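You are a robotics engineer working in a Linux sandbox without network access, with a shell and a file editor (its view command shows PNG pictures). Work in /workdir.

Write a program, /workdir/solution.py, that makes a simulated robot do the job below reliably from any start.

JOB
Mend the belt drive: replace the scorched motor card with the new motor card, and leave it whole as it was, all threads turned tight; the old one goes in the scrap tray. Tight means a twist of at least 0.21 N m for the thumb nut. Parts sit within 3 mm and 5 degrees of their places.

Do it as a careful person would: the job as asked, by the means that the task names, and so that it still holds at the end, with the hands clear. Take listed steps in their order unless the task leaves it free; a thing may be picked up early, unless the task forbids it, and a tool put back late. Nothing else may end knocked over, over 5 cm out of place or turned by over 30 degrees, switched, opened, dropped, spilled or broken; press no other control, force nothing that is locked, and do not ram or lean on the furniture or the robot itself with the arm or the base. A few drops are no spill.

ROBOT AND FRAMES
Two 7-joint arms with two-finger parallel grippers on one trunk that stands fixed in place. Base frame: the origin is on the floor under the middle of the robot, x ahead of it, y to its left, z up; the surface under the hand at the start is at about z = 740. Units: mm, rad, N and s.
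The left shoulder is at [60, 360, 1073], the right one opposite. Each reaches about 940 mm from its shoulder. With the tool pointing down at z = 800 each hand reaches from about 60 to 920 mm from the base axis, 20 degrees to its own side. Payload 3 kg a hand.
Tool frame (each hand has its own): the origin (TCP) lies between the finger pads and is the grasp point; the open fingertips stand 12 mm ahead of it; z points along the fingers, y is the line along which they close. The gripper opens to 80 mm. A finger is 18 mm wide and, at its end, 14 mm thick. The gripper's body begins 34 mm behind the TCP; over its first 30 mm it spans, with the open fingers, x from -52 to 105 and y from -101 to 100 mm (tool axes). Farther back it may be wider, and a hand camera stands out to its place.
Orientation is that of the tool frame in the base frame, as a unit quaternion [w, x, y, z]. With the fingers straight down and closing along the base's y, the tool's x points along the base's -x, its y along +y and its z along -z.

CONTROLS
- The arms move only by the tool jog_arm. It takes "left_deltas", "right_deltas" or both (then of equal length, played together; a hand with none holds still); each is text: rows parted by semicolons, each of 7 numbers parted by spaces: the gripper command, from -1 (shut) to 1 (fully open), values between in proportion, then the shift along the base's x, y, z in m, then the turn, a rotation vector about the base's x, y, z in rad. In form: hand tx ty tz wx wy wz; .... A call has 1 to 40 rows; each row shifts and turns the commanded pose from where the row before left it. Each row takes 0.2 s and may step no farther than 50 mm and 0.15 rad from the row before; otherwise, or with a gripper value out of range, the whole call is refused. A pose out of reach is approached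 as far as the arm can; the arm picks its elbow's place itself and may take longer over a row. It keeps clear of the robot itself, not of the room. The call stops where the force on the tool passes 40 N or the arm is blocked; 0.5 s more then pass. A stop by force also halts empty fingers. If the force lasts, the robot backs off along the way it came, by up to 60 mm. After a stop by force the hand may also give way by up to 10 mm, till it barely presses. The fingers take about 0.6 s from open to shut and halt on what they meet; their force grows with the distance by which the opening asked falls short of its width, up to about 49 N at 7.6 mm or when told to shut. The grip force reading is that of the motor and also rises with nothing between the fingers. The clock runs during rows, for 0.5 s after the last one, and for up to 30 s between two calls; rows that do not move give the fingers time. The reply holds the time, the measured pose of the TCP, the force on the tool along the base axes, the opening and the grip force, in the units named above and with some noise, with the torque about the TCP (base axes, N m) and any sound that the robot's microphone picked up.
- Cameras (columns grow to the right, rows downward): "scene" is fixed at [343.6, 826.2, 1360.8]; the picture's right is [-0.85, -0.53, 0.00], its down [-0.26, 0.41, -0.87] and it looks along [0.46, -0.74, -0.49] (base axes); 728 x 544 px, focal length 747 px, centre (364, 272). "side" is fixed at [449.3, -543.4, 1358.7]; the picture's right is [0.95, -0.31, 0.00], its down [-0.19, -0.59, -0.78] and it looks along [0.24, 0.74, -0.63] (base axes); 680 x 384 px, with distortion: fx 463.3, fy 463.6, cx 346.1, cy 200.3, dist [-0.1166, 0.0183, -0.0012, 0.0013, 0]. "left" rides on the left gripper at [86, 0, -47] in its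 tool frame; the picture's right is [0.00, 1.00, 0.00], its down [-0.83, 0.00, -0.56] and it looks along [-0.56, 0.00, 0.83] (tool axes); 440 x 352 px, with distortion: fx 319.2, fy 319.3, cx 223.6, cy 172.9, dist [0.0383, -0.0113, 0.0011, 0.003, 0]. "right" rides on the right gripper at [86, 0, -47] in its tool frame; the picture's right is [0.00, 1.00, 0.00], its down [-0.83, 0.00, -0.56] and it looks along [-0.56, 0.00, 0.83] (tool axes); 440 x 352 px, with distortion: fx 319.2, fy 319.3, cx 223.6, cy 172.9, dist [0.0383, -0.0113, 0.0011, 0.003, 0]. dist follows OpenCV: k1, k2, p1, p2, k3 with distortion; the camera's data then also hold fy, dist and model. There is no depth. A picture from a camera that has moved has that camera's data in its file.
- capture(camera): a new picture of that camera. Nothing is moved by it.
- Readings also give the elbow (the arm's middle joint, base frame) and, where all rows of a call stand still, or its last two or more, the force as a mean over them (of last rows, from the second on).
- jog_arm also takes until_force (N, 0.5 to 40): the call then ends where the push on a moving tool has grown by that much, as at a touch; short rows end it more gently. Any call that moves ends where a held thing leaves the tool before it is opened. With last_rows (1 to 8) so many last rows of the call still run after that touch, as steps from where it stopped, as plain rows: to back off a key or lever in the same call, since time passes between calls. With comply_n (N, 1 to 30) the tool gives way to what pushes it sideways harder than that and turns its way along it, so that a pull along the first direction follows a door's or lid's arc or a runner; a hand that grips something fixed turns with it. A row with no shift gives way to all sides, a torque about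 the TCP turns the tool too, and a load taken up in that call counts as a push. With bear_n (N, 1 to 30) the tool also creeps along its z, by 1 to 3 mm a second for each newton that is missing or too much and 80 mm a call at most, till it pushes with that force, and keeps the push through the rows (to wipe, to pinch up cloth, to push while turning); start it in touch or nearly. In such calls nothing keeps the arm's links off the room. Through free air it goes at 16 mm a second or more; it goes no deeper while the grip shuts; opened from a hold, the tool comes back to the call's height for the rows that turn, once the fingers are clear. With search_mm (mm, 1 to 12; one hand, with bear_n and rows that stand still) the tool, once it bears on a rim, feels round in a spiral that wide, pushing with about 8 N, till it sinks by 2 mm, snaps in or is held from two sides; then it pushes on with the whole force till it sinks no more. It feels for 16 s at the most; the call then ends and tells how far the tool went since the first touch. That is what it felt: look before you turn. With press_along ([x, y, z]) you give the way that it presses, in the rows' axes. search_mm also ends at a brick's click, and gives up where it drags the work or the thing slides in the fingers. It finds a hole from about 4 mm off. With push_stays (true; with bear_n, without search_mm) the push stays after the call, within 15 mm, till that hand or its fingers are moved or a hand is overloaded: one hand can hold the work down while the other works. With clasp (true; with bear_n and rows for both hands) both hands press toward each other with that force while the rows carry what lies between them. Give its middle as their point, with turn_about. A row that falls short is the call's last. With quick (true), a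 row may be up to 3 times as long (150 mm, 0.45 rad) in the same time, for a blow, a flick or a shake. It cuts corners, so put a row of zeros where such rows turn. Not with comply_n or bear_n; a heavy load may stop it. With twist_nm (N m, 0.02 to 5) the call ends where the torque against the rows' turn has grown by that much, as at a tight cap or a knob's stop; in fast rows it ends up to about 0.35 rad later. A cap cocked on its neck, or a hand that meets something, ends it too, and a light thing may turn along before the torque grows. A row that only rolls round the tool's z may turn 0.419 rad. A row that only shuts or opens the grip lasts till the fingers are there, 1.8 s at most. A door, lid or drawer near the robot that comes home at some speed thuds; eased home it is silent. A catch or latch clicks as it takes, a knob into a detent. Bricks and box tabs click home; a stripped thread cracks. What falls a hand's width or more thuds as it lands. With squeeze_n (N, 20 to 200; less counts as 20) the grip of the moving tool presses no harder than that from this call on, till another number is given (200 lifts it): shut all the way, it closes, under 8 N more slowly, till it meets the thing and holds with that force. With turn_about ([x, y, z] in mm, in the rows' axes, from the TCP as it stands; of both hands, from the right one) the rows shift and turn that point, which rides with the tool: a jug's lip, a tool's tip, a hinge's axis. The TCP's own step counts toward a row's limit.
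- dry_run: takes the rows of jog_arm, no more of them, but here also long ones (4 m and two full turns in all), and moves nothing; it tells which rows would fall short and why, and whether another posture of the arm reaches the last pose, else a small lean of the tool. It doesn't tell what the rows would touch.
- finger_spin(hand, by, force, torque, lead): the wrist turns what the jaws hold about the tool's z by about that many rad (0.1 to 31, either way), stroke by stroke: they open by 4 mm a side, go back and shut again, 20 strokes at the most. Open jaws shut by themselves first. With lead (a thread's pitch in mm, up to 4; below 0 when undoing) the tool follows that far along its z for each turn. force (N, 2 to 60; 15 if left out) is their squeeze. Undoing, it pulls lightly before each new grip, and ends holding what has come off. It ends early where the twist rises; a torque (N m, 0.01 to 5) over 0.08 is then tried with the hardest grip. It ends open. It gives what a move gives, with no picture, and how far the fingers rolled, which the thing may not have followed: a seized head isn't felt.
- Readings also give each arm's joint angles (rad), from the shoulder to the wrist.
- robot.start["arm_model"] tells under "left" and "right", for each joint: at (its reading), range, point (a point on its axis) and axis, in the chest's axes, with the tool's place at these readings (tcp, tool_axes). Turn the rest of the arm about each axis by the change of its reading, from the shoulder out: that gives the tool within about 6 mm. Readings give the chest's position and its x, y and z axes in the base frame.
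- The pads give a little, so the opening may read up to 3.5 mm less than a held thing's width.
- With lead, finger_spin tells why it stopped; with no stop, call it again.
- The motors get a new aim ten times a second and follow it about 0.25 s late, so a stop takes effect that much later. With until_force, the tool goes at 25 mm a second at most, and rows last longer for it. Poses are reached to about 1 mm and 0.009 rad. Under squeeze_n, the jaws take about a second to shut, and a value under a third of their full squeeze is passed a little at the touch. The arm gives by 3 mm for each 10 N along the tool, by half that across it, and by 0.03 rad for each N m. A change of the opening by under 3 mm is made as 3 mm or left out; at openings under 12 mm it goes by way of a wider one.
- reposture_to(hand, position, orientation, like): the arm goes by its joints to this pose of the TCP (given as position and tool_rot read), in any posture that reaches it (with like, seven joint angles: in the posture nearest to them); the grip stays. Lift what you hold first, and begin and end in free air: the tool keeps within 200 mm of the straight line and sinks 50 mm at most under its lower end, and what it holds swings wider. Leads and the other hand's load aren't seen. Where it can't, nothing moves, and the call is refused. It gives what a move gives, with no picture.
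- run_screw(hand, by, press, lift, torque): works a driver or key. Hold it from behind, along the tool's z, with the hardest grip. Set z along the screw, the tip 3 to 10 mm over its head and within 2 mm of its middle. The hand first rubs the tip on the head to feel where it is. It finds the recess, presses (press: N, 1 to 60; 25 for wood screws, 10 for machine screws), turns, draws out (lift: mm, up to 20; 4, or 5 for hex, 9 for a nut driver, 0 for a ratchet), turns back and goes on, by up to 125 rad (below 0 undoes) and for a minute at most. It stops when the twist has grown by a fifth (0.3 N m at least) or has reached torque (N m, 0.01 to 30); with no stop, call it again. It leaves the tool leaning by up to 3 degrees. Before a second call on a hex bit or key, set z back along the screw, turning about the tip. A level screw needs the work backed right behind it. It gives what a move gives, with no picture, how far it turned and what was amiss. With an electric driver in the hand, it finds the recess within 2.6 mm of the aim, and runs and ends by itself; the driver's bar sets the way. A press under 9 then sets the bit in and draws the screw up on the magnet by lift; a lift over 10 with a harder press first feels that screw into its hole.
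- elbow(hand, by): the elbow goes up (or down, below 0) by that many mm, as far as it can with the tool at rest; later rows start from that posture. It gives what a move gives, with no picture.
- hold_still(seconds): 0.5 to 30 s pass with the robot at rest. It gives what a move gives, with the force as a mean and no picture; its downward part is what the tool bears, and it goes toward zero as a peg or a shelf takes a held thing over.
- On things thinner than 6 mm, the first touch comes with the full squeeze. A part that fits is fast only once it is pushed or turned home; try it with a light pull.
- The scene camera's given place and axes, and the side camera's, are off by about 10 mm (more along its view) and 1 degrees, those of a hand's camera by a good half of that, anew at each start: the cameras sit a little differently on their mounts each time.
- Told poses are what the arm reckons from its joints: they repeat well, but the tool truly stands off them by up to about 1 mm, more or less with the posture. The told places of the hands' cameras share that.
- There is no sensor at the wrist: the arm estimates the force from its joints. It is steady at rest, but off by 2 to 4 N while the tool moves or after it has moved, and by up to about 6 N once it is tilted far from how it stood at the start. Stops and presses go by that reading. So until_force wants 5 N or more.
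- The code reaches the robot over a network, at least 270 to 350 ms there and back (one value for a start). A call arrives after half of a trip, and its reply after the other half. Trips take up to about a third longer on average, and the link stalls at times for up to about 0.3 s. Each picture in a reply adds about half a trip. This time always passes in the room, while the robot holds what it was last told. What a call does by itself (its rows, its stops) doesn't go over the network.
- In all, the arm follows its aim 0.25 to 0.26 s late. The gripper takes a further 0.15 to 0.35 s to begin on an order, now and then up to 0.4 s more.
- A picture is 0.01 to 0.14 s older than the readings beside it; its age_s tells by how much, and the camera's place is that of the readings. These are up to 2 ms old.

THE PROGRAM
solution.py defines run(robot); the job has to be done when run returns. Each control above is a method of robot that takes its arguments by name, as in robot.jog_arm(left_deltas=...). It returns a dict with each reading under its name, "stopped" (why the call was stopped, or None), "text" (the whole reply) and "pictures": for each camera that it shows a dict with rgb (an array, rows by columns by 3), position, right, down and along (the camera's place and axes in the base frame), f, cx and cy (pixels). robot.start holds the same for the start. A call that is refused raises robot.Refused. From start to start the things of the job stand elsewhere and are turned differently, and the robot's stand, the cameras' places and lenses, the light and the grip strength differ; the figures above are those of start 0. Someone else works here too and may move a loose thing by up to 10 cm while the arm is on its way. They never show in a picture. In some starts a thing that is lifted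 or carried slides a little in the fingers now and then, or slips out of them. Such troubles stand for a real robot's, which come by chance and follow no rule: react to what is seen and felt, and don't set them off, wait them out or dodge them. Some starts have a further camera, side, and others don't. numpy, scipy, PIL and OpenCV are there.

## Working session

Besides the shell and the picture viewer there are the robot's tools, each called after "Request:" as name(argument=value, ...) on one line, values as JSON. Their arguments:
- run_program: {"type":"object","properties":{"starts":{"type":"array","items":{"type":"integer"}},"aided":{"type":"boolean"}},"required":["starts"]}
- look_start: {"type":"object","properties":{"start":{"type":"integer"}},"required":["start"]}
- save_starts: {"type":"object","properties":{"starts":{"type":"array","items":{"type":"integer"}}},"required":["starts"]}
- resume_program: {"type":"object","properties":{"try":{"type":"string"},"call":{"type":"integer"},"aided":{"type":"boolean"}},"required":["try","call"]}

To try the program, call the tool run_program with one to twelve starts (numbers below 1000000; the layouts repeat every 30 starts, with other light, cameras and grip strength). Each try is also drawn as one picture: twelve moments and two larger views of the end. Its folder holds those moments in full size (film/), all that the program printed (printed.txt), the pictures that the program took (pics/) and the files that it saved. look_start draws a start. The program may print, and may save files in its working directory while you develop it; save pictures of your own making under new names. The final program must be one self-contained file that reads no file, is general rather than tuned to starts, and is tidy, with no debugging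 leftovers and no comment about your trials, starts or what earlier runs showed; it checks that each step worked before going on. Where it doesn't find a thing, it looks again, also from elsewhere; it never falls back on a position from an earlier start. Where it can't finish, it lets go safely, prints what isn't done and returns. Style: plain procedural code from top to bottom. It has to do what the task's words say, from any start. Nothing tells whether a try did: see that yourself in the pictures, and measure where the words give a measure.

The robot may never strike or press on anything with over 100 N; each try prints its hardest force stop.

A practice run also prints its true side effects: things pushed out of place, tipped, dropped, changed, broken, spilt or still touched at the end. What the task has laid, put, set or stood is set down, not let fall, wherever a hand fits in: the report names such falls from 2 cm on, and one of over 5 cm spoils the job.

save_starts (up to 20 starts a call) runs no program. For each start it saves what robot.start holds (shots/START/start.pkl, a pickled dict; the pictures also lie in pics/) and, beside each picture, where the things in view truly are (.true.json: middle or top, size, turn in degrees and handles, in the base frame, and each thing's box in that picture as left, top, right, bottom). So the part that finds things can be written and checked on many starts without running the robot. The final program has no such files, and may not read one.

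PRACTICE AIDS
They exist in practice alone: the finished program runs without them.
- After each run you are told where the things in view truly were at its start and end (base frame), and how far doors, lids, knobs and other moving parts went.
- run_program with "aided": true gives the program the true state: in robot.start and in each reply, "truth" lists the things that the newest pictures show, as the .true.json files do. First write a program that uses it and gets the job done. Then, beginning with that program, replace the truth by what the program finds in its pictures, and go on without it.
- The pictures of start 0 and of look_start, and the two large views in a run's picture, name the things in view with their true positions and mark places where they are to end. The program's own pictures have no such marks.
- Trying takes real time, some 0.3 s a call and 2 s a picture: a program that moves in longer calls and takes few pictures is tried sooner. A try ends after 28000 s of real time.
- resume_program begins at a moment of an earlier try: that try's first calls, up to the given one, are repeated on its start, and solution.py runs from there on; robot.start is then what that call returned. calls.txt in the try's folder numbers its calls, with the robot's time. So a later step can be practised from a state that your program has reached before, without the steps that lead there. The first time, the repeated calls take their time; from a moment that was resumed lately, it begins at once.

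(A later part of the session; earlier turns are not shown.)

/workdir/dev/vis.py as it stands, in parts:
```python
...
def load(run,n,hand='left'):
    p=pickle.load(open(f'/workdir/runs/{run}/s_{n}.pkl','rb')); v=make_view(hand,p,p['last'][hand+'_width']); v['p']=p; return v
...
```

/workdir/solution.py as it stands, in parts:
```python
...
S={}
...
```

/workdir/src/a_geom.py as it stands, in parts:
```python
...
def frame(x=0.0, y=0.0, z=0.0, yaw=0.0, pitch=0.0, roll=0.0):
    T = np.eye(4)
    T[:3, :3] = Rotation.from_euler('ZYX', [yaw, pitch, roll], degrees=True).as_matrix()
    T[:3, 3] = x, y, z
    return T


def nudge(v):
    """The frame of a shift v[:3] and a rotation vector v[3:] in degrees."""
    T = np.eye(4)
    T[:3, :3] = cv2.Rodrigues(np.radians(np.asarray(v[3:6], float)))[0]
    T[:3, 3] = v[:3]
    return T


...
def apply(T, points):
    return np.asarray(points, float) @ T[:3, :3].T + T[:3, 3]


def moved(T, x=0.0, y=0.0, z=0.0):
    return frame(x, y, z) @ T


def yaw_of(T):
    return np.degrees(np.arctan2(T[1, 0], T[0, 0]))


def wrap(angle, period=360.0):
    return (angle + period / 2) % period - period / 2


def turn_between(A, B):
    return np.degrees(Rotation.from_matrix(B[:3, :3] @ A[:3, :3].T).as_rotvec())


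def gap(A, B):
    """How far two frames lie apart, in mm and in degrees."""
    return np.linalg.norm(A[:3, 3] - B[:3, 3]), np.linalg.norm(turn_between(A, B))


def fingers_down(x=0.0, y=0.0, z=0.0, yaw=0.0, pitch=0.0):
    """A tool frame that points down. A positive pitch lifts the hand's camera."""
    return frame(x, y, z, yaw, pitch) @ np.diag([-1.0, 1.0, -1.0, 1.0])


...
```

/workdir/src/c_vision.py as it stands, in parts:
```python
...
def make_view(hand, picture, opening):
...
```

```bash
cd /workdir; python - <<'E'
import pickle,numpy as np
d=pickle.load(open(f'shots/1029/start.pkl','rb'))
print(d['arm_model']['right'], d['right_joint angles'])
E
cat > src/d_motion.py <<'E'
# ---------------------------------------------------------------- moving the arms

SIDE = {'left': 1, 'right': -1}
REACH = 708.0
link = {}
aim, jaws, held = {}, {}, {'left': None, 'right': None}


class Setback(Exception):
    """A step did not go as it should have."""


def reading(hand, name):
    return link['reading'][f'{hand}_{name}']


def pose_of(hand):
    w, x, y, z = reading(hand, 'tool_rot')
    T = frame(*reading(hand, 'position'))
    T[:3, :3] = Rotation.from_quat([x, y, z, w]).as_matrix()
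    return T


def shoulder(hand):
    return np.array([60.0, 360.0 * SIDE[hand], 1073.0])


def bearing(hand, point):
    x, y = np.asarray(point)[:2] - shoulder(hand)[:2]
    return np.degrees(np.arctan2(y, x))


def attitude(hand, T):
    """The tool's lean from straight down, as a rotation vector, and its heading, unwound as the wrist has it."""
    axis = np.cross([0, 0, -1], T[:3, 2])
    lean = axis / max(np.linalg.norm(axis), 1e-9) * np.degrees(np.arccos(np.clip(-T[2, 2], -1, 1)))
    middle = bearing(hand, T[:3, 3]) - 45 * SIDE[hand]
    return lean, middle + wrap(yaw_of(nudge([0, 0, 0, *-lean]) @ T) + 180 - middle)


def reachable(hand, T, spare=0.0):
    wrist = T[:3, 3] - 207 * T[:3, 2] - shoulder(hand)
    along = wrist @ T[:3, 2]
    across = np.linalg.norm(wrist - along * T[:3, 2]) - 88
    twist = attitude(hand, T)[1] - bearing(hand, T[:3, 3]) + 45 * SIDE[hand]
    return 330 < np.hypot(along, across) < REACH - spare and abs(twist) < 152


def send(hand, steps, **options):
    """Plays steps of (opening, tool frame). Returns why the arm stopped, if it did."""
    for first in range(0, len(steps), 40):
        rows = []
        for jaws[hand], T in steps[first:first + 40]:
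            shift = np.round(T[:3, 3] - aim[hand][:3, 3], 1)
            turn = np.round(np.radians(turn_between(aim[hand], T)), 3)
            aim[hand] = moved(turned(aim[hand], np.degrees(turn)), *shift)
            rows.append(' '.join(f'{v:.4f}' for v in (jaws[hand] / 40 - 1, *shift / 1000, *turn)))
        link['reading'] = link['robot'].jog_arm(**{f'{hand}_deltas': '; '.join(rows)}, **options)
        if link['reading']['stopped']:
            aim[hand] = pose_of(hand)
            return link['reading']['stopped']
    return None


def route(hand, stations, pace=45.0, opening=None):
    """Steps from the present aim through the stations, easing in and out of each."""
    steps, A = [], aim[hand]
    for B in stations:
        (lean_a, yaw_a), (lean_b, yaw_b) = attitude(hand, A), attitude(hand, B)
        turn = np.hypot(np.linalg.norm(lean_b - lean_a), yaw_b - yaw_a)
        count = int(max(gap(A, B)[0] / pace, turn / 7.5)) + 1
        weights = np.minimum(np.minimum(np.arange(count + 1), np.arange(count, -1, -1)) + 0.5, 1)
        for t in np.cumsum(weights) / weights.sum() if count > 1 else [1.0]:
            T = fingers_down(*(1 - t) * A[:3, 3] + t * B[:3, 3], (1 - t) * yaw_a + t * yaw_b)
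            steps.append((jaws[hand] if opening is None else opening, turned(T, (1 - t) * lean_a + t * lean_b)))
        A = B
    return steps


def check_hold(hand):
    if held[hand] and reading(hand, 'width') < held[hand]['width'] - 4:
        name, held[hand] = held[hand]['name'], None
        raise Setback(f'the {name} slipped out of the fingers')


def go(hand, *stations, pace=45.0, opening=None, slack=8.0):
    """Moves through free air, and makes sure that the hand arrived."""
    stopped = send(hand, route(hand, stations, pace, opening))
    check_hold(hand)
    if stopped:
        raise Setback(f'the {hand} arm was stopped on its way')
    if gap(pose_of(hand), aim[hand])[0] > slack or gap(pose_of(hand), aim[hand])[1] > 3:
        send(hand, route(hand, [pose_of(hand)]))
        raise Setback(f'the {hand} arm fell short')


def travel(hand, T, height=950.0, opening=None):
    """Up to a height that clears the work, across, and down to T."""
    here = aim[hand]
    if gap(here, T)[0] < 12 and gap(here, T)[1] < 10:
        return go(hand, T, opening=opening)
    if here[2, 3] < height - 1 and opening not in (None, jaws[hand]):
        go(hand, at_height(here, height))
    stations = [at_height(S, height) for S in (aim[hand], T) if S[2, 3] < height - 1]
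    return go(hand, *stations, T, opening=opening)


def settle(hand, T, tolerance=0.35):
    """Steers the measured pose onto T."""
    for _ in range(3):
        here = pose_of(hand)
        shift, turn = T[:3, 3] - here[:3, 3], turn_between(here, T)
        if np.linalg.norm(shift[:2]) < tolerance and np.linalg.norm(turn) < 0.35:
            break
        go(hand, moved(turned(aim[hand], 0.8 * turn), *0.8 * shift))


def feel(hand, shift, force=6.0):
    """Moves slowly by the shift until something pushes back. Tells whether something did."""
    stopped = send(hand, route(hand, [moved(aim[hand], *shift)]) + [(jaws[hand], moved(aim[hand], *shift))],
                   until_force=force)
    check_hold(hand)
    return bool(stopped)


def set_jaws(hand, opening, **options):
    send(hand, [(opening, aim[hand])], **options)
    return reading(hand, 'width')


def roll_steps(start, opening, angle, rise=0.0, most=23.0):
    """Steps that roll the tool by the angle, anticlockwise seen from above."""
    count = int(abs(angle) / most) + 1
    return [(opening, moved(start @ frame(yaw=-angle * t), z=rise * t)) for t in np.arange(1, count + 1) / count]


def wrist_angle(hand):
    return np.degrees(reading(hand, 'joint angles')[6])


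def rest(hand):
    """Takes the hand out of the way, beside the robot."""
    travel(hand, fingers_down(400, 520 * SIDE[hand], 1100), 1020, 80)


def photograph(hand):
    view = make_view(hand, link['robot'].capture(camera=hand)['pictures'][hand], reading(hand, 'width'))
    return view


def viewpoint(hand, point, distance, yaw, pitch=10.0):
    """A tool frame from which the camera looks at the point, leaning outward as far as the reach asks."""
    side = np.radians(bearing(hand, point))
    for lean in range(0, 50, 5):
        T = turned(fingers_down(yaw=yaw, pitch=pitch), lean * np.array([np.sin(side), -np.cos(side), 0]))
        T = moved(T, *(point - apply(T @ MOUNT, [0, 0, distance])))
        if reachable(hand, T, 5) and reachable(hand, at_height(T, max(T[2, 3], 950))):
            return T
    return None


E
python - <<'E'
s=open('/workdir/src/a_geom.py').read()
s=s.replace('''def yaw_of(T):''','''def at_height(T, z):
    return moved(T, z=z - T[2, 3])


def turned(T, rotation):
    """T turned about its own origin by a rotation vector in the base's axes."""
    return frame(*T[:3, 3]) @ nudge([0, 0, 0, *rotation]) @ frame(*-T[:3, 3]) @ T


def yaw_of(T):''')
open('/workdir/src/a_geom.py','w').write(s)
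E
cat > dev/wrap.py <<'E'


# ---- development wrapper (not part of the final program)
import pickle as _pk, time as _time, sys as _sys, traceback as _tb
np.set_printoptions(precision=2, suppress=True, linewidth=220)
_L = dict(n=0, t0=_time.time(), file=None, truth={}, calls=0)
def _log(*a):
    if _L['file'] is None: _L['file'] = open('log.txt', 'w')
    print(*a, file=_L['file'], flush=True)
def _show(T):
    if T is None: return 'None'
    e = Rotation.from_matrix(T[:3, :3]).as_euler('ZYX', degrees=True)
    return '(%.1f %.1f %.1f|%.1f %.1f %.1f)' % (*T[:3, 3], *e)
def _who(k=2):
    f = _sys._getframe(k); out = []
    while f and len(out) < 5:
        if not f.f_code.co_name.startswith('_') and f.f_code.co_name not in ('send', 'run', 'call') and f.f_globals is globals(): out.append(f.f_code.co_name)
        f = f.f_back
    return '<'.join(out[:3])
class _Robot:
    def __init__(s, r): s.r = r; s.start = r.start; s.Refused = r.Refused
    def __getattr__(s, name):
        def call(**kw):
            r = getattr(s.r, name)(**kw); _L['calls'] += 1
            if name == 'capture':
                _L['n'] += 1; h = kw['camera']
                _pk.dump(dict(pic=r['pictures'][h], hand=h, truth=r.get('truth'), who=_who(), opening=link['reading'].get(h + '_width'),
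                              mount=mount_error.get(h), calibrated=calibrated.get(h), held=held.get(h) and held[h]['name'],
                              grasp=held.get(h) and held[h].get('grasp')), open('p%03d.pkl' % _L['n'], 'wb'))
                _L['truth'] = r.get('truth') or []
                _log('#%d PIC %d %s' % (_L['calls'], _L['n'], h), _who())
            elif 'time_s' in r:
                h = kw.get('hand') or ('left' if 'left_deltas' in kw else 'right')
                ex = [l[:100] for l in r['text'].split('\n') if not l.startswith(('left_', 'right_', 'time_s', 'chest', 'stops so'))]
                link['reading'] = r
                P = pose_of(h); lean, yaw = attitude(h, P)
                _log('#%d %.0f/%.0f %s %s' % (_L['calls'], r['time_s'], _time.time() - _L['t0'], h[0], _who()), r[h + '_position'], 'y%.0f l%.0f' % (yaw, np.linalg.norm(lean)),
                     'e', np.round(P[:3, 3] - aim[h][:3, 3], 1), np.round(turn_between(aim[h], P), 1), 'F', r[h + '_ft_force'], 'Tz', r[h + '_torque'][2], 'w', r[h + '_width'], r[h + '_finger_force'],
                     'j%.2f' % r[h + '_joint angles'][6], ex or '')
            return r
        return call
def _truth(*names):
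    for t in _L['truth']:
        if not names or any(n in t['name'] for n in names): _log('     TRUE', t['name'], t.get('centre', t.get('top')), t.get('yaw'), t.get('tilt'), t.get('foot_top_z'))
def _spy(name, after):
    f = globals()[name]
    def _g(*a, **k):
        r = f(*a, **k); after(r, *a, **k); return r
    globals()[name] = _g
E
cat > dev/e7.py <<'E'
def _tr(name):
    for t in _L['seen'].values():
        if t['name']==name: return t
def run(robot):
    link['robot']=_Robot(robot); link['reading']=robot.start; _L['seen']={}
    for h in SIDE: aim[h]=pose_of(h); jaws[h]=80
    def snap(h):
        photograph(h)
        for t in _L['truth']: _L['seen'][t['name']]=t
    for t in robot.start['truth']: _L['seen'][t['name']]=t
    go('left',fingers_down(470,520,1150)); snap('left')
    go('right',fingers_down(470,-200,1150)); snap('right'); rest('right')
    go('left',fingers_down(470,150,1150)); snap('left')
    go('left',fingers_down(680,330,1130,0,15)); snap('left')
    c=np.array(_tr('drive chassis')['centre'])+[0,0,50]
    h='left' if np.linalg.norm((c-shoulder('left'))[:2])<790 else 'right'
    for k,a in enumerate((0,70,-70)):
        if h=='right' and k==0: rest('left')
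        T=viewpoint(h,c,240,bearing(h,c)+a)
        if T is not None: travel(h,T); snap(h)
    if h=='right': rest('right')
    c=np.array(_tr('motor card')['centre']); yaw=_tr('motor card')['yaw']
    T=viewpoint('left',c,260,yaw+90); travel('left',T); snap('left')
    T=viewpoint('left',c,240,yaw+20); 
    if T is not None: travel('left',T); snap('left')
    rest('left')
    c=np.array(_tr('scrap tray')['centre'])
    T=viewpoint('right',c,300,bearing('right',c)); travel('right',T); snap('right')
    print('done',_time.time()-_L['t0'])
E
cat src/[a-d]_*.py dev/wrap.py dev/e7.py > solution.py; python -c "exec(open('solution.py').read())"
```

```text
{'at': [0.15289, 0.11746, 0.0843, 1.83452, -0.01047, 1.18822, 0.23946], 'range': [[-2.86234, 2.86234], [-1.72788, 1.72788], [-2.86234, 2.86234], [0.10472, 3.03687], [-2.86234, 2.86234], [-0.57596, 3.12414], [-3.64774, 2.07694]], 'point': [[60.0, -360.0, 0.0], [60.0, -360.0, 0.0], [96.6, -354.4, 313.8], [176.2, -335.1, 304.2], [552.5, -243.8, 238.1], [552.5, -243.8, 238.1], [638.1, -222.7, 131.2]], 'axis': [[0.0, 0.0, 1.0], [-0.1522, 0.9883, 0.0], [0.1158, 0.0178, 0.9931], [-0.2342, 0.9721, 0.0099], [0.9017, 0.221, -0.3716], [-0.238, 0.9713, 0.0002], [0.0017, 0.0006, -1.0]], 'slides': [False, False, False, False, False, False, False], 'tcp': [638.3, -222.7, 31.2], 'tool_axes': [[-1.0, -0.0008, -0.0017], [-0.0008, 1.0, 0.0006], [0.0017, 0.0006, -1.0]]} [0.154, 0.117, 0.084, 1.834, -0.01, 1.189, 0.239]
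```

Request:
run_program(starts=[31,32,33,34,35,37,38,41,42,51,52,59], aided=true)

```text
start 31: the program ran to its end; ended at 41 s after 22 calls; force stops 0; side effects: none; picture: runs/013_start31/film.png
truly, at the start (base frame, mm): drive chassis middle [762.0, 132.0, 810.0], turned -90.0 degrees; drive cover middle [762.0, 132.0, 842.0], turned -90.0 degrees; motor card middle [803.0, 373.0, 781.0], turned -122.0 degrees; thumb nut middle [762.0, 209.0, 878.0], turned -90.0 degrees; thumb nut middle [762.0, 55.0, 878.0], turned -90.0 degrees; scrap top [718.0, -82.0, 744.0], turned -18.0 degrees; card holder middle [803.0, 373.0, 752.0], turned -122.0 degrees
truly, at the end (base frame, mm): drive chassis middle [762.0, 132.0, 810.0], turned -90.0 degrees; drive cover middle [762.0, 132.0, 842.0], turned -90.0 degrees; motor card middle [803.0, 373.0, 781.0], turned -122.0 degrees; thumb nut middle [762.0, 209.0, 878.0], turned -90.0 degrees; thumb nut middle [762.0, 55.0, 878.0], turned -90.0 degrees; scrap top [718.0, -82.0, 744.0], turned -18.0 degrees; scrap tray middle [718.0, -82.0, 752.0], turned -18.0 degrees; leaflet middle [1016.0, 31.0, 873.0], turned -91.0 degrees
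done 49.65702223777771

start 32: the program ran to its end; ended at 54 s after 24 calls; force stops 0; side effects: none; picture: runs/013_start32/film.png
truly, at the start (base frame, mm): drive chassis middle [737.0, -78.0, 810.0], turned -103.0 degrees; drive cover middle [737.0, -78.0, 842.0], turned -103.0 degrees; motor card middle [889.0, 346.0, 781.0], turned -103.0 degrees; thumb nut middle [754.0, -3.0, 878.0], turned -103.0 degrees; thumb nut middle [719.0, -153.0, 878.0], turned -103.0 degrees; scrap top [816.0, -338.0, 744.0], turned -76.0 degrees; scrap tray middle [816.0, -338.0, 752.0], turned -76.0 degrees; card holder middle [889.0, 346.0, 752.0], turned -103.0 degrees
truly, at the end (base frame, mm): drive chassis middle [737.0, -78.0, 810.0], turned -103.0 degrees; drive cover middle [737.0, -78.0, 842.0], turned -103.0 degrees; motor card middle [889.0, 346.0, 781.0], turned -103.0 degrees; thumb nut middle [754.0, -3.0, 878.0], turned -103.0 degrees; thumb nut middle [719.0, -153.0, 878.0], turned -103.0 degrees; scrap top [816.0, -338.0, 744.0], turned -76.0 degrees; scrap tray middle [816.0, -338.0, 752.0], turned -76.0 degrees; leaflet middle [1062.0, -56.0, 873.0], turned -93.0 degrees
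done 55.993852615356445

start 33: the program ran to its end; ended at 42 s after 22 calls; force stops 0; side effects: none; picture: runs/013_start33/film.png
truly, at the start (base frame, mm): drive chassis middle [739.0, 97.0, 810.0], turned -131.0 degrees; drive cover middle [739.0, 97.0, 842.0], turned -131.0 degrees; motor card middle [816.0, 361.0, 781.0], turned -78.0 degrees; thumb nut middle [790.0, 155.0, 878.0], turned -131.0 degrees; thumb nut middle [689.0, 39.0, 878.0], turned -131.0 degrees; scrap top [903.0, -200.0, 744.0], turned -118.0 degrees; scrap tray middle [903.0, -200.0, 752.0], turned -118.0 degrees
truly, at the end (base frame, mm): drive chassis middle [739.0, 97.0, 810.0], turned -131.0 degrees; drive cover middle [739.0, 97.0, 842.0], turned -131.0 degrees; motor card middle [816.0, 361.0, 781.0], turned -78.0 degrees; thumb nut middle [790.0, 155.0, 878.0], turned -131.0 degrees; thumb nut middle [689.0, 39.0, 878.0], turned -131.0 degrees; scrap top [903.0, -200.0, 744.0], turned -118.0 degrees; scrap tray middle [903.0, -200.0, 752.0], turned -118.0 degrees; leaflet middle [1129.0, 41.0, 873.0], turned -91.0 degrees
done 49.45687818527222

start 34: the program ran to its end; ended at 43 s after 22 calls; force stops 0; side effects: none; picture: runs/013_start34/film.png
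truly, at the start (base frame, mm): drive chassis middle [707.0, 110.0, 810.0], turned -82.0 degrees; drive cover middle [707.0, 110.0, 842.0], turned -82.0 degrees; motor card middle [746.0, 505.0, 781.0], turned -92.0 degrees; thumb nut middle [696.0, 186.0, 878.0], turned -82.0 degrees; thumb nut middle [717.0, 34.0, 878.0], turned -82.0 degrees; scrap top [870.0, -122.0, 744.0], turned -96.0 degrees
truly, at the end (base frame, mm): drive chassis middle [707.0, 110.0, 810.0], turned -82.0 degrees; drive cover middle [707.0, 110.0, 842.0], turned -82.0 degrees; motor card middle [746.0, 505.0, 781.0], turned -92.0 degrees; thumb nut middle [696.0, 186.0, 878.0], turned -82.0 degrees; thumb nut middle [717.0, 34.0, 878.0], turned -82.0 degrees; scrap top [870.0, -122.0, 744.0], turned -96.0 degrees; scrap tray middle [870.0, -122.0, 752.0], turned -96.0 degrees
done 49.3065927028656

start 35: the program ran to its end; ended at 43 s after 22 calls; force stops 0; side effects: none; picture: runs/013_start35/film.png
truly, at the start (base frame, mm): drive chassis middle [761.0, 95.0, 810.0], turned -52.0 degrees; drive cover middle [761.0, 95.0, 842.0], turned -52.0 degrees; motor card middle [754.0, 369.0, 781.0], turned -61.0 degrees; thumb nut middle [714.0, 155.0, 878.0], turned -52.0 degrees; thumb nut middle [809.0, 34.0, 878.0], turned -52.0 degrees; scrap top [733.0, -180.0, 744.0], turned -110.0 degrees; scrap tray middle [733.0, -180.0, 752.0], turned -110.0 degrees; card holder middle [754.0, 369.0, 752.0], turned -61.0 degrees
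truly, at the end (base frame, mm): drive chassis middle [761.0, 95.0, 810.0], turned -52.0 degrees; drive cover middle [761.0, 95.0, 842.0], turned -52.0 degrees; motor card middle [754.0, 369.0, 781.0], turned -61.0 degrees; thumb nut middle [714.0, 155.0, 878.0], turned -52.0 degrees; thumb nut middle [809.0, 34.0, 878.0], turned -52.0 degrees; scrap top [733.0, -180.0, 744.0], turned -110.0 degrees; scrap tray middle [733.0, -180.0, 752.0], turned -110.0 degrees
done 51.34220576286316

start 37: the program ran to its end; ended at 44 s after 22 calls; force stops 0; side effects: none; picture: runs/013_start37/film.png
truly, at the start (base frame, mm): drive chassis middle [695.0, 168.0, 810.0], turned -135.0 degrees; drive cover middle [695.0, 168.0, 842.0], turned -135.0 degrees; motor card middle [909.0, 216.0, 781.0], turned -73.0 degrees; thumb nut middle [750.0, 223.0, 878.0], turned -135.0 degrees; thumb nut middle [641.0, 113.0, 878.0], turned -135.0 degrees; scrap top [788.0, -170.0, 744.0], turned -114.0 degrees; scrap tray middle [788.0, -170.0, 752.0], turned -114.0 degrees
truly, at the end (base frame, mm): drive chassis middle [695.0, 168.0, 810.0], turned -135.0 degrees; drive cover middle [695.0, 168.0, 842.0], turned -135.0 degrees; motor card middle [909.0, 216.0, 781.0], turned -73.0 degrees; thumb nut middle [750.0, 223.0, 878.0], turned -135.0 degrees; thumb nut middle [641.0, 113.0, 878.0], turned -135.0 degrees; scrap top [788.0, -170.0, 744.0], turned -114.0 degrees; scrap tray middle [788.0, -170.0, 752.0], turned -114.0 degrees; leaflet middle [1086.0, -113.0, 873.0], turned -78.0 degrees
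done 45.195483922958374

start 38: the program ran to its end; ended at 41 s after 22 calls; force stops 0; side effects: none; picture: runs/013_start38/film.png
truly, at the start (base frame, mm): drive chassis middle [688.0, 254.0, 810.0], turned -106.0 degrees; drive cover middle [688.0, 254.0, 842.0], turned -106.0 degrees; motor card middle [906.0, 366.0, 781.0], turned -90.0 degrees; thumb nut middle [709.0, 327.0, 878.0], turned -106.0 degrees; thumb nut middle [666.0, 180.0, 878.0], turned -106.0 degrees; scrap top [791.0, -3.0, 744.0], turned 125.0 degrees
truly, at the end (base frame, mm): drive chassis middle [688.0, 254.0, 810.0], turned -106.0 degrees; drive cover middle [688.0, 254.0, 842.0], turned -106.0 degrees; motor card middle [906.0, 366.0, 781.0], turned -90.0 degrees; thumb nut middle [709.0, 327.0, 878.0], turned -106.0 degrees; thumb nut middle [666.0, 180.0, 878.0], turned -106.0 degrees; scrap top [791.0, -3.0, 744.0], turned 125.0 degrees; scrap tray middle [791.0, -3.0, 752.0], turned 125.0 degrees; leaflet middle [1103.0, 131.0, 873.0], turned -92.0 degrees
done 43.81691336631775

start 41: the program ran to its end; ended at 51 s after 24 calls; force stops 0; side effects: none; picture: runs/013_start41/film.png
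truly, at the start (base frame, mm): drive chassis middle [788.0, -49.0, 810.0], turned -152.0 degrees; drive cover middle [788.0, -49.0, 842.0], turned -152.0 degrees; motor card middle [875.0, 275.0, 781.0], turned -104.0 degrees; thumb nut middle [856.0, -14.0, 878.0], turned -152.0 degrees; thumb nut middle [720.0, -85.0, 878.0], turned -152.0 degrees; scrap top [805.0, -273.0, 744.0], turned -91.0 degrees
truly, at the end (base frame, mm): drive chassis middle [788.0, -49.0, 810.0], turned -152.0 degrees; drive cover middle [788.0, -49.0, 842.0], turned -152.0 degrees; motor card middle [875.0, 275.0, 781.0], turned -104.0 degrees; thumb nut middle [856.0, -14.0, 878.0], turned -152.0 degrees; thumb nut middle [720.0, -85.0, 878.0], turned -152.0 degrees; scrap top [805.0, -273.0, 744.0], turned -91.0 degrees; scrap tray middle [805.0, -273.0, 752.0], turned -91.0 degrees
done 53.00673294067383

start 42: the program ran to its end; ended at 42 s after 22 calls; force stops 0; side effects: none; picture: runs/013_start42/film.png
truly, at the start (base frame, mm): drive chassis middle [809.0, 119.0, 810.0], turned -140.0 degrees; drive cover middle [809.0, 119.0, 842.0], turned -140.0 degrees; motor card middle [740.0, 415.0, 781.0], turned -75.0 degrees; thumb nut middle [867.0, 168.0, 878.0], turned -140.0 degrees; thumb nut middle [750.0, 69.0, 878.0], turned -140.0 degrees; scrap top [841.0, -231.0, 744.0], turned -75.0 degrees; scrap tray middle [841.0, -231.0, 752.0], turned -75.0 degrees; card holder middle [740.0, 415.0, 752.0], turned -75.0 degrees
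truly, at the end (base frame, mm): drive chassis middle [809.0, 119.0, 810.0], turned -140.0 degrees; drive cover middle [809.0, 119.0, 842.0], turned -140.0 degrees; motor card middle [740.0, 415.0, 781.0], turned -75.0 degrees; thumb nut middle [867.0, 168.0, 878.0], turned -140.0 degrees; thumb nut middle [750.0, 69.0, 878.0], turned -140.0 degrees; scrap top [841.0, -231.0, 744.0], turned -75.0 degrees; scrap tray middle [841.0, -231.0, 752.0], turned -75.0 degrees; leaflet middle [1078.0, 17.0, 873.0], turned -81.0 degrees
done 45.94999957084656

start 51: the program crashed; ended at 38 s after 20 calls; force stops 0; side effects: none; picture: runs/013_start51/film.png
truly, at the start (base frame, mm): drive chassis middle [772.0, 157.0, 810.0], turned -84.0 degrees; drive cover middle [772.0, 157.0, 842.0], turned -84.0 degrees; motor card middle [951.0, 339.0, 781.0], turned -55.0 degrees; thumb nut middle [763.0, 233.0, 878.0], turned -84.0 degrees; thumb nut middle [780.0, 80.0, 878.0], turned -84.0 degrees; scrap top [823.0, -254.0, 744.0], turned -87.0 degrees
truly, at the end (base frame, mm): drive chassis middle [772.0, 157.0, 810.0], turned -84.0 degrees; drive cover middle [772.0, 157.0, 842.0], turned -84.0 degrees; motor card middle [951.0, 339.0, 781.0], turned -55.0 degrees; thumb nut middle [763.0, 233.0, 878.0], turned -84.0 degrees; thumb nut middle [780.0, 80.0, 878.0], turned -84.0 degrees; scrap top [823.0, -254.0, 744.0], turned -87.0 degrees
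Traceback (most recent call last):
  File "solution.py", line 714, in run
    c=np.array(_tr('scrap tray')['centre'])
               ~~~~~~~~~~~~~~~~~^^^^^^^^^^
TypeError: 'NoneType' object is not subscriptable

start 52: the program ran to its end; ended at 45 s after 22 calls; force stops 0; side effects: none; picture: runs/013_start52/film.png
truly, at the start (base frame, mm): drive chassis middle [822.0, 255.0, 810.0], turned -119.0 degrees; drive cover middle [822.0, 255.0, 842.0], turned -119.0 degrees; motor card middle [942.0, 483.0, 781.0], turned -65.0 degrees; thumb nut middle [860.0, 322.0, 878.0], turned -119.0 degrees; thumb nut middle [785.0, 188.0, 878.0], turned -119.0 degrees; scrap top [810.0, 24.0, 744.0], turned -166.0 degrees; scrap tray middle [810.0, 24.0, 752.0], turned -166.0 degrees
truly, at the end (base frame, mm): drive chassis middle [822.0, 255.0, 810.0], turned -119.0 degrees; drive cover middle [822.0, 255.0, 842.0], turned -119.0 degrees; motor card middle [942.0, 483.0, 781.0], turned -65.0 degrees; thumb nut middle [860.0, 322.0, 878.0], turned -119.0 degrees; thumb nut middle [785.0, 188.0, 878.0], turned -119.0 degrees; scrap top [810.0, 24.0, 744.0], turned -166.0 degrees; scrap tray middle [810.0, 24.0, 752.0], turned -166.0 degrees; leaflet middle [1066.0, 170.0, 873.0], turned -92.0 degrees
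done 47.33451175689697

start 59: the program ran to its end; ended at 42 s after 22 calls; force stops 0; side effects: none; picture: runs/013_start59/film.png
truly, at the start (base frame, mm): drive chassis middle [750.0, 130.0, 810.0], turned -147.0 degrees; drive cover middle [750.0, 130.0, 842.0], turned -147.0 degrees; motor card middle [954.0, 237.0, 781.0], turned -116.0 degrees; thumb nut middle [815.0, 171.0, 878.0], turned -147.0 degrees; thumb nut middle [685.0, 88.0, 878.0], turned -147.0 degrees; scrap top [803.0, -217.0, 744.0], turned -129.0 degrees; scrap tray middle [803.0, -217.0, 752.0], turned -129.0 degrees
truly, at the end (base frame, mm): drive chassis middle [750.0, 130.0, 810.0], turned -147.0 degrees; drive cover middle [750.0, 130.0, 842.0], turned -147.0 degrees; motor card middle [954.0, 237.0, 781.0], turned -116.0 degrees; thumb nut middle [815.0, 171.0, 878.0], turned -147.0 degrees; thumb nut middle [685.0, 88.0, 878.0], turned -147.0 degrees; scrap top [803.0, -217.0, 744.0], turned -129.0 degrees; scrap tray middle [803.0, -217.0, 752.0], turned -129.0 degrees; leaflet middle [1133.0, -58.0, 873.0], turned -92.0 degrees
done 42.77819037437439
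```

```bash
cd /workdir; cat runs/*_start41/log.txt | cut -c1-220
```

```text
#1 3/2 l go [469.7, 520.2, 1150.1] y0 l0 e [-0.3  0.2  0.1] [-0.1  0.   0. ] F [0.1, 0.5, -1.9] Tz -0.14 w 80.0 0.0 j-0.26 ["left joints allow a turn about the tool's z of: [4.189, -2.443]"]
#2 PIC 1 left photograph<snap
#3 5/5 r go [469.7, -199.5, 1149.7] y0 l0 e [-0.3  0.5 -0.3] [-0.1  0.1  0. ] F [-0.8, -1.6, -2.0] Tz 0.06 w 80.0 0.1 j0.31 ["right joints allow a turn about the tool's z of: [2.618, -4.189]"]
#4 PIC 2 right photograph<snap
#5 8/9 r go<travel<rest [399.4, -519.9, 1099.7] y0 l0 e [-0.6  0.1 -0.3] [0.1 0.  0.1] F [-0.6, 0.3, -0.6] Tz 0.09 w 80.0 0.1 j-0.29 ["right joints allow a turn about the tool's z of: [3.491, -4.189]"]
#6 11/12 l go [470.4, 149.6, 1150.0] y0 l0 e [ 0.4 -0.4  0. ] [0.1 0.  0. ] F [0.2, -1.2, -0.7] Tz -0.05 w 80.0 0.0 j0.42 ["left joints allow a turn about the tool's z of: [4.189, -1.745]"]
#7 PIC 3 left photograph<snap
#8 14/16 l go [679.5, 330.6, 1129.8] y0 l15 e [-0.5  0.6 -0.2] [ 0.  -0.1  0.2] F [-1.2, -0.6, -0.1] Tz -0.1 w 80.0 0.1 j0.04 ["left joints allow a turn about the tool's z of: [3.84, -2.094]"]
#9 PIC 4 left photograph<snap
#10 17/19 l go<travel<rest [399.9, 519.8, 1099.2] y0 l0 e [-0.1 -0.2 -0.8] [ 0.  -0.3  0. ] F [0.9, -1.1, -0.5] Tz -0.14 w 80.0 0.1 j-0.30 ["left joints allow a turn about the tool's z of: [4.189, -3.491]"]
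#11 21/23 r go<travel [742.6, -68.1, 1011.0] y23 l0 e [-0.2  0.2 -0.3] [ 0.   0.  -0.2] F [-1.0, -0.6, -1.0] Tz 0.07 w 80.0 0.1 j0.03 ["right joints allow a turn about the tool's z of: [2.269, -3.84]"]
#12 PIC 5 right photograph<snap
#13 24/28 r go<travel [776.9, -76.8, 1016.1] y93 l10 e [ 0.3 -0.3 -0.2] [-0.1  0.2 -0.1] F [-0.2, 0.0, 0.4] Tz 0.12 w 80.0 0.0 j-1.10 ["right joints allow a turn about the tool's z of: [3.316, -2.618]"]
#14 PIC 6 right photograph<snap
#15 30/33 r go<travel [760.0, -37.6, 1016.5] y-47 l9 e [-0.2  0.6  0.2] [-0.3 -0.3 -0.1] F [0.1, -1.3, -1.1] Tz 0.08 w 80.0 0.1 j1.16 ["right joints allow a turn about the tool's z of: [1.047, -5.061]"]
#16 PIC 7 right photograph<snap
#17 34/38 r go<travel<rest [399.7, -519.7, 1100.1] y0 l0 e [-0.3  0.3  0.1] [ 0.2 -0.  -0. ] F [1.1, -1.0, -0.9] Tz 0.06 w 80.0 0.1 j-0.24 ["right joints allow a turn about the tool's z of: [3.491, -4.189]"]
#18 38/41 l go<travel [815.4, 285.0, 949.3] y-14 l1 e [-0.2 -0.5  0.4] [-0.1 -0.   0.2] F [-0.7, -0.3, -0.6] Tz -0.22 w 80.0 0.0 j-0.14 ["left joints allow a turn about the tool's z of: [3.665, -2.443]"]
#19 PIC 8 left photograph<snap
#20 42/44 l go<travel [844.9, 299.8, 935.2] y-83 l13 e [-0.6 -0.1 -0.1] [-0.  -0.  -0.1] F [0.1, -0.9, -1.7] Tz -0.03 w 80.0 0.1 j-1.21 ["left joints allow a turn about the tool's z of: [2.618, -3.665]"]
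#21 PIC 9 left photograph<snap
#22 46/49 l go<travel<rest [399.5, 519.2, 1099.6] y0 l0 e [-0.5 -0.8 -0.4] [-0.3 -0.1  0.1] F [0.6, -0.6, -2.0] Tz -0.21 w 80.0 0.0 j-0.37 ["left joints allow a turn about the tool's z of: [4.189, -3.491]"]
#23 50/52 r go<travel [758.6, -278.8, 964.9] y7 l10 e [ 0.1 -0.4  0.7] [0.1 0.  0. ] F [-0.5, -0.4, -0.7] Tz 0.04 w 80.0 0.1 j-0.05 ["right joints allow a turn about the tool's z of: [2.269, -3.84]"]
#24 PIC 10 right photograph<snap
```

```bash
cd /workdir; ls; ls src dev runs | head -120; wc -l src/*.py dev/*.py
```

```text
dev
pics
runs
shots
solution.py
src
start0
v
dev:
base.py
cal0.pkl
e1.py
e2.py
e3.py
e4.py
e5.py
e6.py
e7.py
geo.py
lay.py
lay2.py
mont.py
t1.py
t2.py
t3.py
topd.py
vis.py
wrap.py

runs:
003_start0
004_start0
005_start0
005_start9
006_start0
008_start0
009_start0
010_start0
011_start0
012_start0
013_start31
013_start32
013_start33
013_start34
013_start35
013_start37
013_start38
013_start41
013_start42
013_start51
013_start52
013_start59

src:
a_geom.py
b_parts.py
c_vision.py
d_motion.py
  149 src/a_geom.py
   33 src/b_parts.py
  295 src/c_vision.py
  161 src/d_motion.py
   77 dev/base.py
   38 dev/e1.py
   48 dev/e2.py
   61 dev/e3.py
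   19 dev/e4.py
   28 dev/e5.py
   31 dev/e6.py
   29 dev/e7.py
   15 dev/geo.py
   12 dev/lay.py
   13 dev/lay2.py
   11 dev/mont.py
   16 dev/t1.py
   27 dev/t2.py
    6 dev/t3.py
   32 dev/topd.py
   57 dev/vis.py
   49 dev/wrap.py
 1207 total
```

```bash
cd /workdir; cat src/a_geom.py src/b_parts.py
```

```text
import cv2
import numpy as np
from scipy.spatial.transform import Rotation

# ---------------------------------------------------------------- frames (4 x 4, mm, degrees)


def frame(x=0.0, y=0.0, z=0.0, yaw=0.0, pitch=0.0, roll=0.0):
    T = np.eye(4)
    T[:3, :3] = Rotation.from_euler('ZYX', [yaw, pitch, roll], degrees=True).as_matrix()
    T[:3, 3] = x, y, z
    return T


def nudge(v):
    """The frame of a shift v[:3] and a rotation vector v[3:] in degrees."""
    T = np.eye(4)
    T[:3, :3] = cv2.Rodrigues(np.radians(np.asarray(v[3:6], float)))[0]
    T[:3, 3] = v[:3]
    return T


def inv(T):
    out = np.eye(4)
    out[:3, :3] = T[:3, :3].T
    out[:3, 3] = -T[:3, :3].T @ T[:3, 3]
    return out


def apply(T, points):
    return np.asarray(points, float) @ T[:3, :3].T + T[:3, 3]


def moved(T, x=0.0, y=0.0, z=0.0):
    return frame(x, y, z) @ T


def at_height(T, z):
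    return moved(T, z=z - T[2, 3])


def turned(T, rotation):
    """T turned about its own origin by a rotation vector in the base's axes."""
    return frame(*T[:3, 3]) @ nudge([0, 0, 0, *rotation]) @ frame(*-T[:3, 3]) @ T


def yaw_of(T):
    return np.degrees(np.arctan2(T[1, 0], T[0, 0]))


def wrap(angle, period=360.0):
    return (angle + period / 2) % period - period / 2


def turn_between(A, B):
    return np.degrees(Rotation.from_matrix(B[:3, :3] @ A[:3, :3].T).as_rotvec())


def gap(A, B):
    """How far two frames lie apart, in mm and in degrees."""
    return np.linalg.norm(A[:3, 3] - B[:3, 3]), np.linalg.norm(turn_between(A, B))


def fingers_down(x=0.0, y=0.0, z=0.0, yaw=0.0, pitch=0.0):
    """A tool frame that points down. A positive pitch lifts the hand's camera."""
    return frame(x, y, z, yaw, pitch) @ np.diag([-1.0, 1.0, -1.0, 1.0])


# ---------------------------------------------------------------- solid models

OTHER, GREEN, STEEL, BLUE, YELLOW, DARK, LIGHT, RED = range(8)


def prism(outline, low, high, colour, edges=True):
    outline = np.asarray(outline, float)
    n = len(outline)
    side = np.roll(outline, -1, 0) - outline
    normals = np.c_[side[:, 1], -side[:, 0], np.zeros(n)] / np.linalg.norm(side, axis=1)[:, None]
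    normals = np.r_[normals, [[0, 0, -1], [0, 0, 1]]]
    corners = np.r_[np.c_[outline, np.full(n, low)], np.c_[outline, np.full(n, high)]]
    offsets = (normals @ corners.T).max(1)
    return dict(corners=corners, normals=normals, offsets=offsets, colour=colour, edges=edges,
                flat=high - low < 0.1)


def box(x, y, length, width, low, high, colour, edges=True):
    signs = np.array([[-1, -1], [1, -1], [1, 1], [-1, 1]])
    return prism([x, y] + signs * [length / 2, width / 2], low, high, colour, edges)


def cylinder(x, y, diameter, low, high, colour, edges=True):
    a = np.arange(20) * np.pi / 10
    return prism([x, y] + np.c_[np.cos(a), np.sin(a)] * diameter * 0.503, low, high, colour, edges)


def shifted(solids, x=0.0, y=0.0, z=0.0):
    return [dict(s, corners=s['corners'] + [x, y, z], offsets=s['offsets'] + s['normals'] @ [x, y, z])
            for s in solids]


def model(solids, spacing=3.0):
    """Solids with points sampled along their edges; seams within one colour are left out."""
    rows = []
    for s in solids:
        n = len(s['corners']) // 2
        for i in range(n if s['edges'] else 0):
            j = (i + 1) % n
            lines = [(n + i, n + j, i, n + 1)]
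            if not s['flat']:
                lines += [(i, j, i, n), (j, n + j, i, j)]
            for a, b, face_a, face_b in lines:
                start, run = s['corners'][a], s['corners'][b] - s['corners'][a]
                length = np.linalg.norm(run)
                count = max(1, int(length / spacing))
                normal_a, normal_b = s['normals'][face_a], s['normals'][face_b]
                points = start + np.outer((np.arange(count) + 0.5) / count, run)
                seam = np.zeros(count, bool)
                for other in solids:
                    if other is not s and other['colour'] == s['colour'] and not s['flat']:
                        for step in (normal_a - normal_b, normal_b - normal_a):
                            depth = (points + 0.1 * step) @ other['normals'].T - other['offsets']
                            seam |= (depth < 0).all(1)
                outward = normal_a if s['flat'] else normal_a + normal_b
                if s['flat']:
                    normal_a = normal_b
                kind = s['flat'] or normal_a @ normal_b < 0.7, s['flat'], s['colour']
                rows += [np.r_[p, run / length, normal_a, normal_b, outward, kind] for p in points[~seam]]
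    rows = np.array(rows)
    return dict(solids=solids, points=rows[:, :3], tangents=rows[:, 3:6], normal_a=rows[:, 6:9],
                normal_b=rows[:, 9:12], outward=rows[:, 12:15], sharp=rows[:, 15] > 0, mark=rows[:, 16] > 0,
                colour=rows[:, 17], corners=np.concatenate([s['corners'] for s in solids]))


def hidden(points, eye, solids):
    """Which of the points the solids hide from the eye."""
    result = np.zeros(len(points), bool)
    for s in solids:
        if s['flat']:
            continue
        room = s['offsets'] - 0.15 - s['normals'] @ eye
        rate = (points - eye) @ s['normals'].T
        rate = np.where(np.abs(rate) < 1e-9, 1e-9, rate)
        t = room / rate
        enter = np.where(rate < 0, t, 0).max(1)
        leave = np.where(rate > 0, t, 1).min(1)
        result |= np.maximum(enter, 0) < np.minimum(leave, 1)
    return result


# ---------------------------------------------------------------- the parts, each with z = 0 at its foot

TABLE = 740.0
HEIGHT_DOUBT = 0.3
STUD_X, STUD_TOP = 77.0, 141.0
COVER_Z, NUT_Z, PLATE_Z, FILTER_Z, COMB_Z, CARD_Z = 48.0, 130.0, 92.0, 109.0, 64.0, 15.0
COMB_X = 42.0


def card_solids(colour):
    tops = [box(x, 0, length, 2.2, 53.4, 58.6, colour) for x, length in ((-59, 19), (0, 69), (59, 19))]
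    return [box(0, 0, 137, 2.2, 0, 53.5, colour), box(0, 0, 32, 10, 57.4, 72.4, colour)] + tops


NUT = [cylinder(0, 0, 28, 4, 16.3, YELLOW), cylinder(0, 0, 6, 17, 17, DARK)]
COVER = [box(0, 0, 180, 122, 0, 82, STEEL), box(0, 0, 50, 14, 96, 108, DARK, False),
         box(0, 0, 46, 8, 82, 96, DARK, False)]
COVER += [box(7 * i, y, 3, 32, 82.05, 82.05, DARK) for i in range(-6, 7) for y in (-33.5, 33.5)]
FILTER = [box(0, 0, 58, 58, 0, 14, LIGHT), box(0, 0, 48, 48, 14.05, 14.05, DARK)]
PLATE = [box(0, 0, 170, 100, 0, 2.3, LIGHT), box(0, 0, 50, 50, 2.3, 20.6, DARK)]
COMB = [box(0, 0, 14, 84, 0, 19.3, YELLOW)]
CARD = card_solids(BLUE)
HOLDER = [box(0, 0, 160, 48, 0, 11, DARK), box(0, -16, 71, 12.4, 11.05, 11.05, LIGHT)]
HOLDER += [box(x, 0, 14, 16, 11, 24, DARK, False) for x in (-59, 59)]
TRAY = [box(0, 0, 184, 114, 0, 4, RED, False)] + [box(x, 0, 3, 104, 0, 25, RED) for x in (-93.5, 93.5)]
TRAY += [box(0, y, 174, 3, 0, 25, RED) for y in (-58.5, 58.5)]
BASE = [box(0, 0, 180, 122, 0, 48, LIGHT)]
CLOSED = BASE + shifted(COVER, z=COVER_Z) + shifted(NUT, -STUD_X, 0, NUT_Z) + shifted(NUT, STUD_X, 0, NUT_Z)
CHASSIS = [box(0, y, 180, 2.7, 0, 46, LIGHT) for y in (-59.65, 59.65)]
CHASSIS += [box(x, 0, 14.6, 109.4, 46, PLATE_Z, LIGHT) for x in (-77.4, 77.4)]
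CHASSIS += [cylinder(x, 0, 5.8, PLATE_Z, STUD_TOP, LIGHT) for x in (-STUD_X, STUD_X)]
CHASSIS += shifted(card_solids(RED), 0, -30, CARD_Z) + shifted(card_solids(GREEN), 0, 30, CARD_Z)
```

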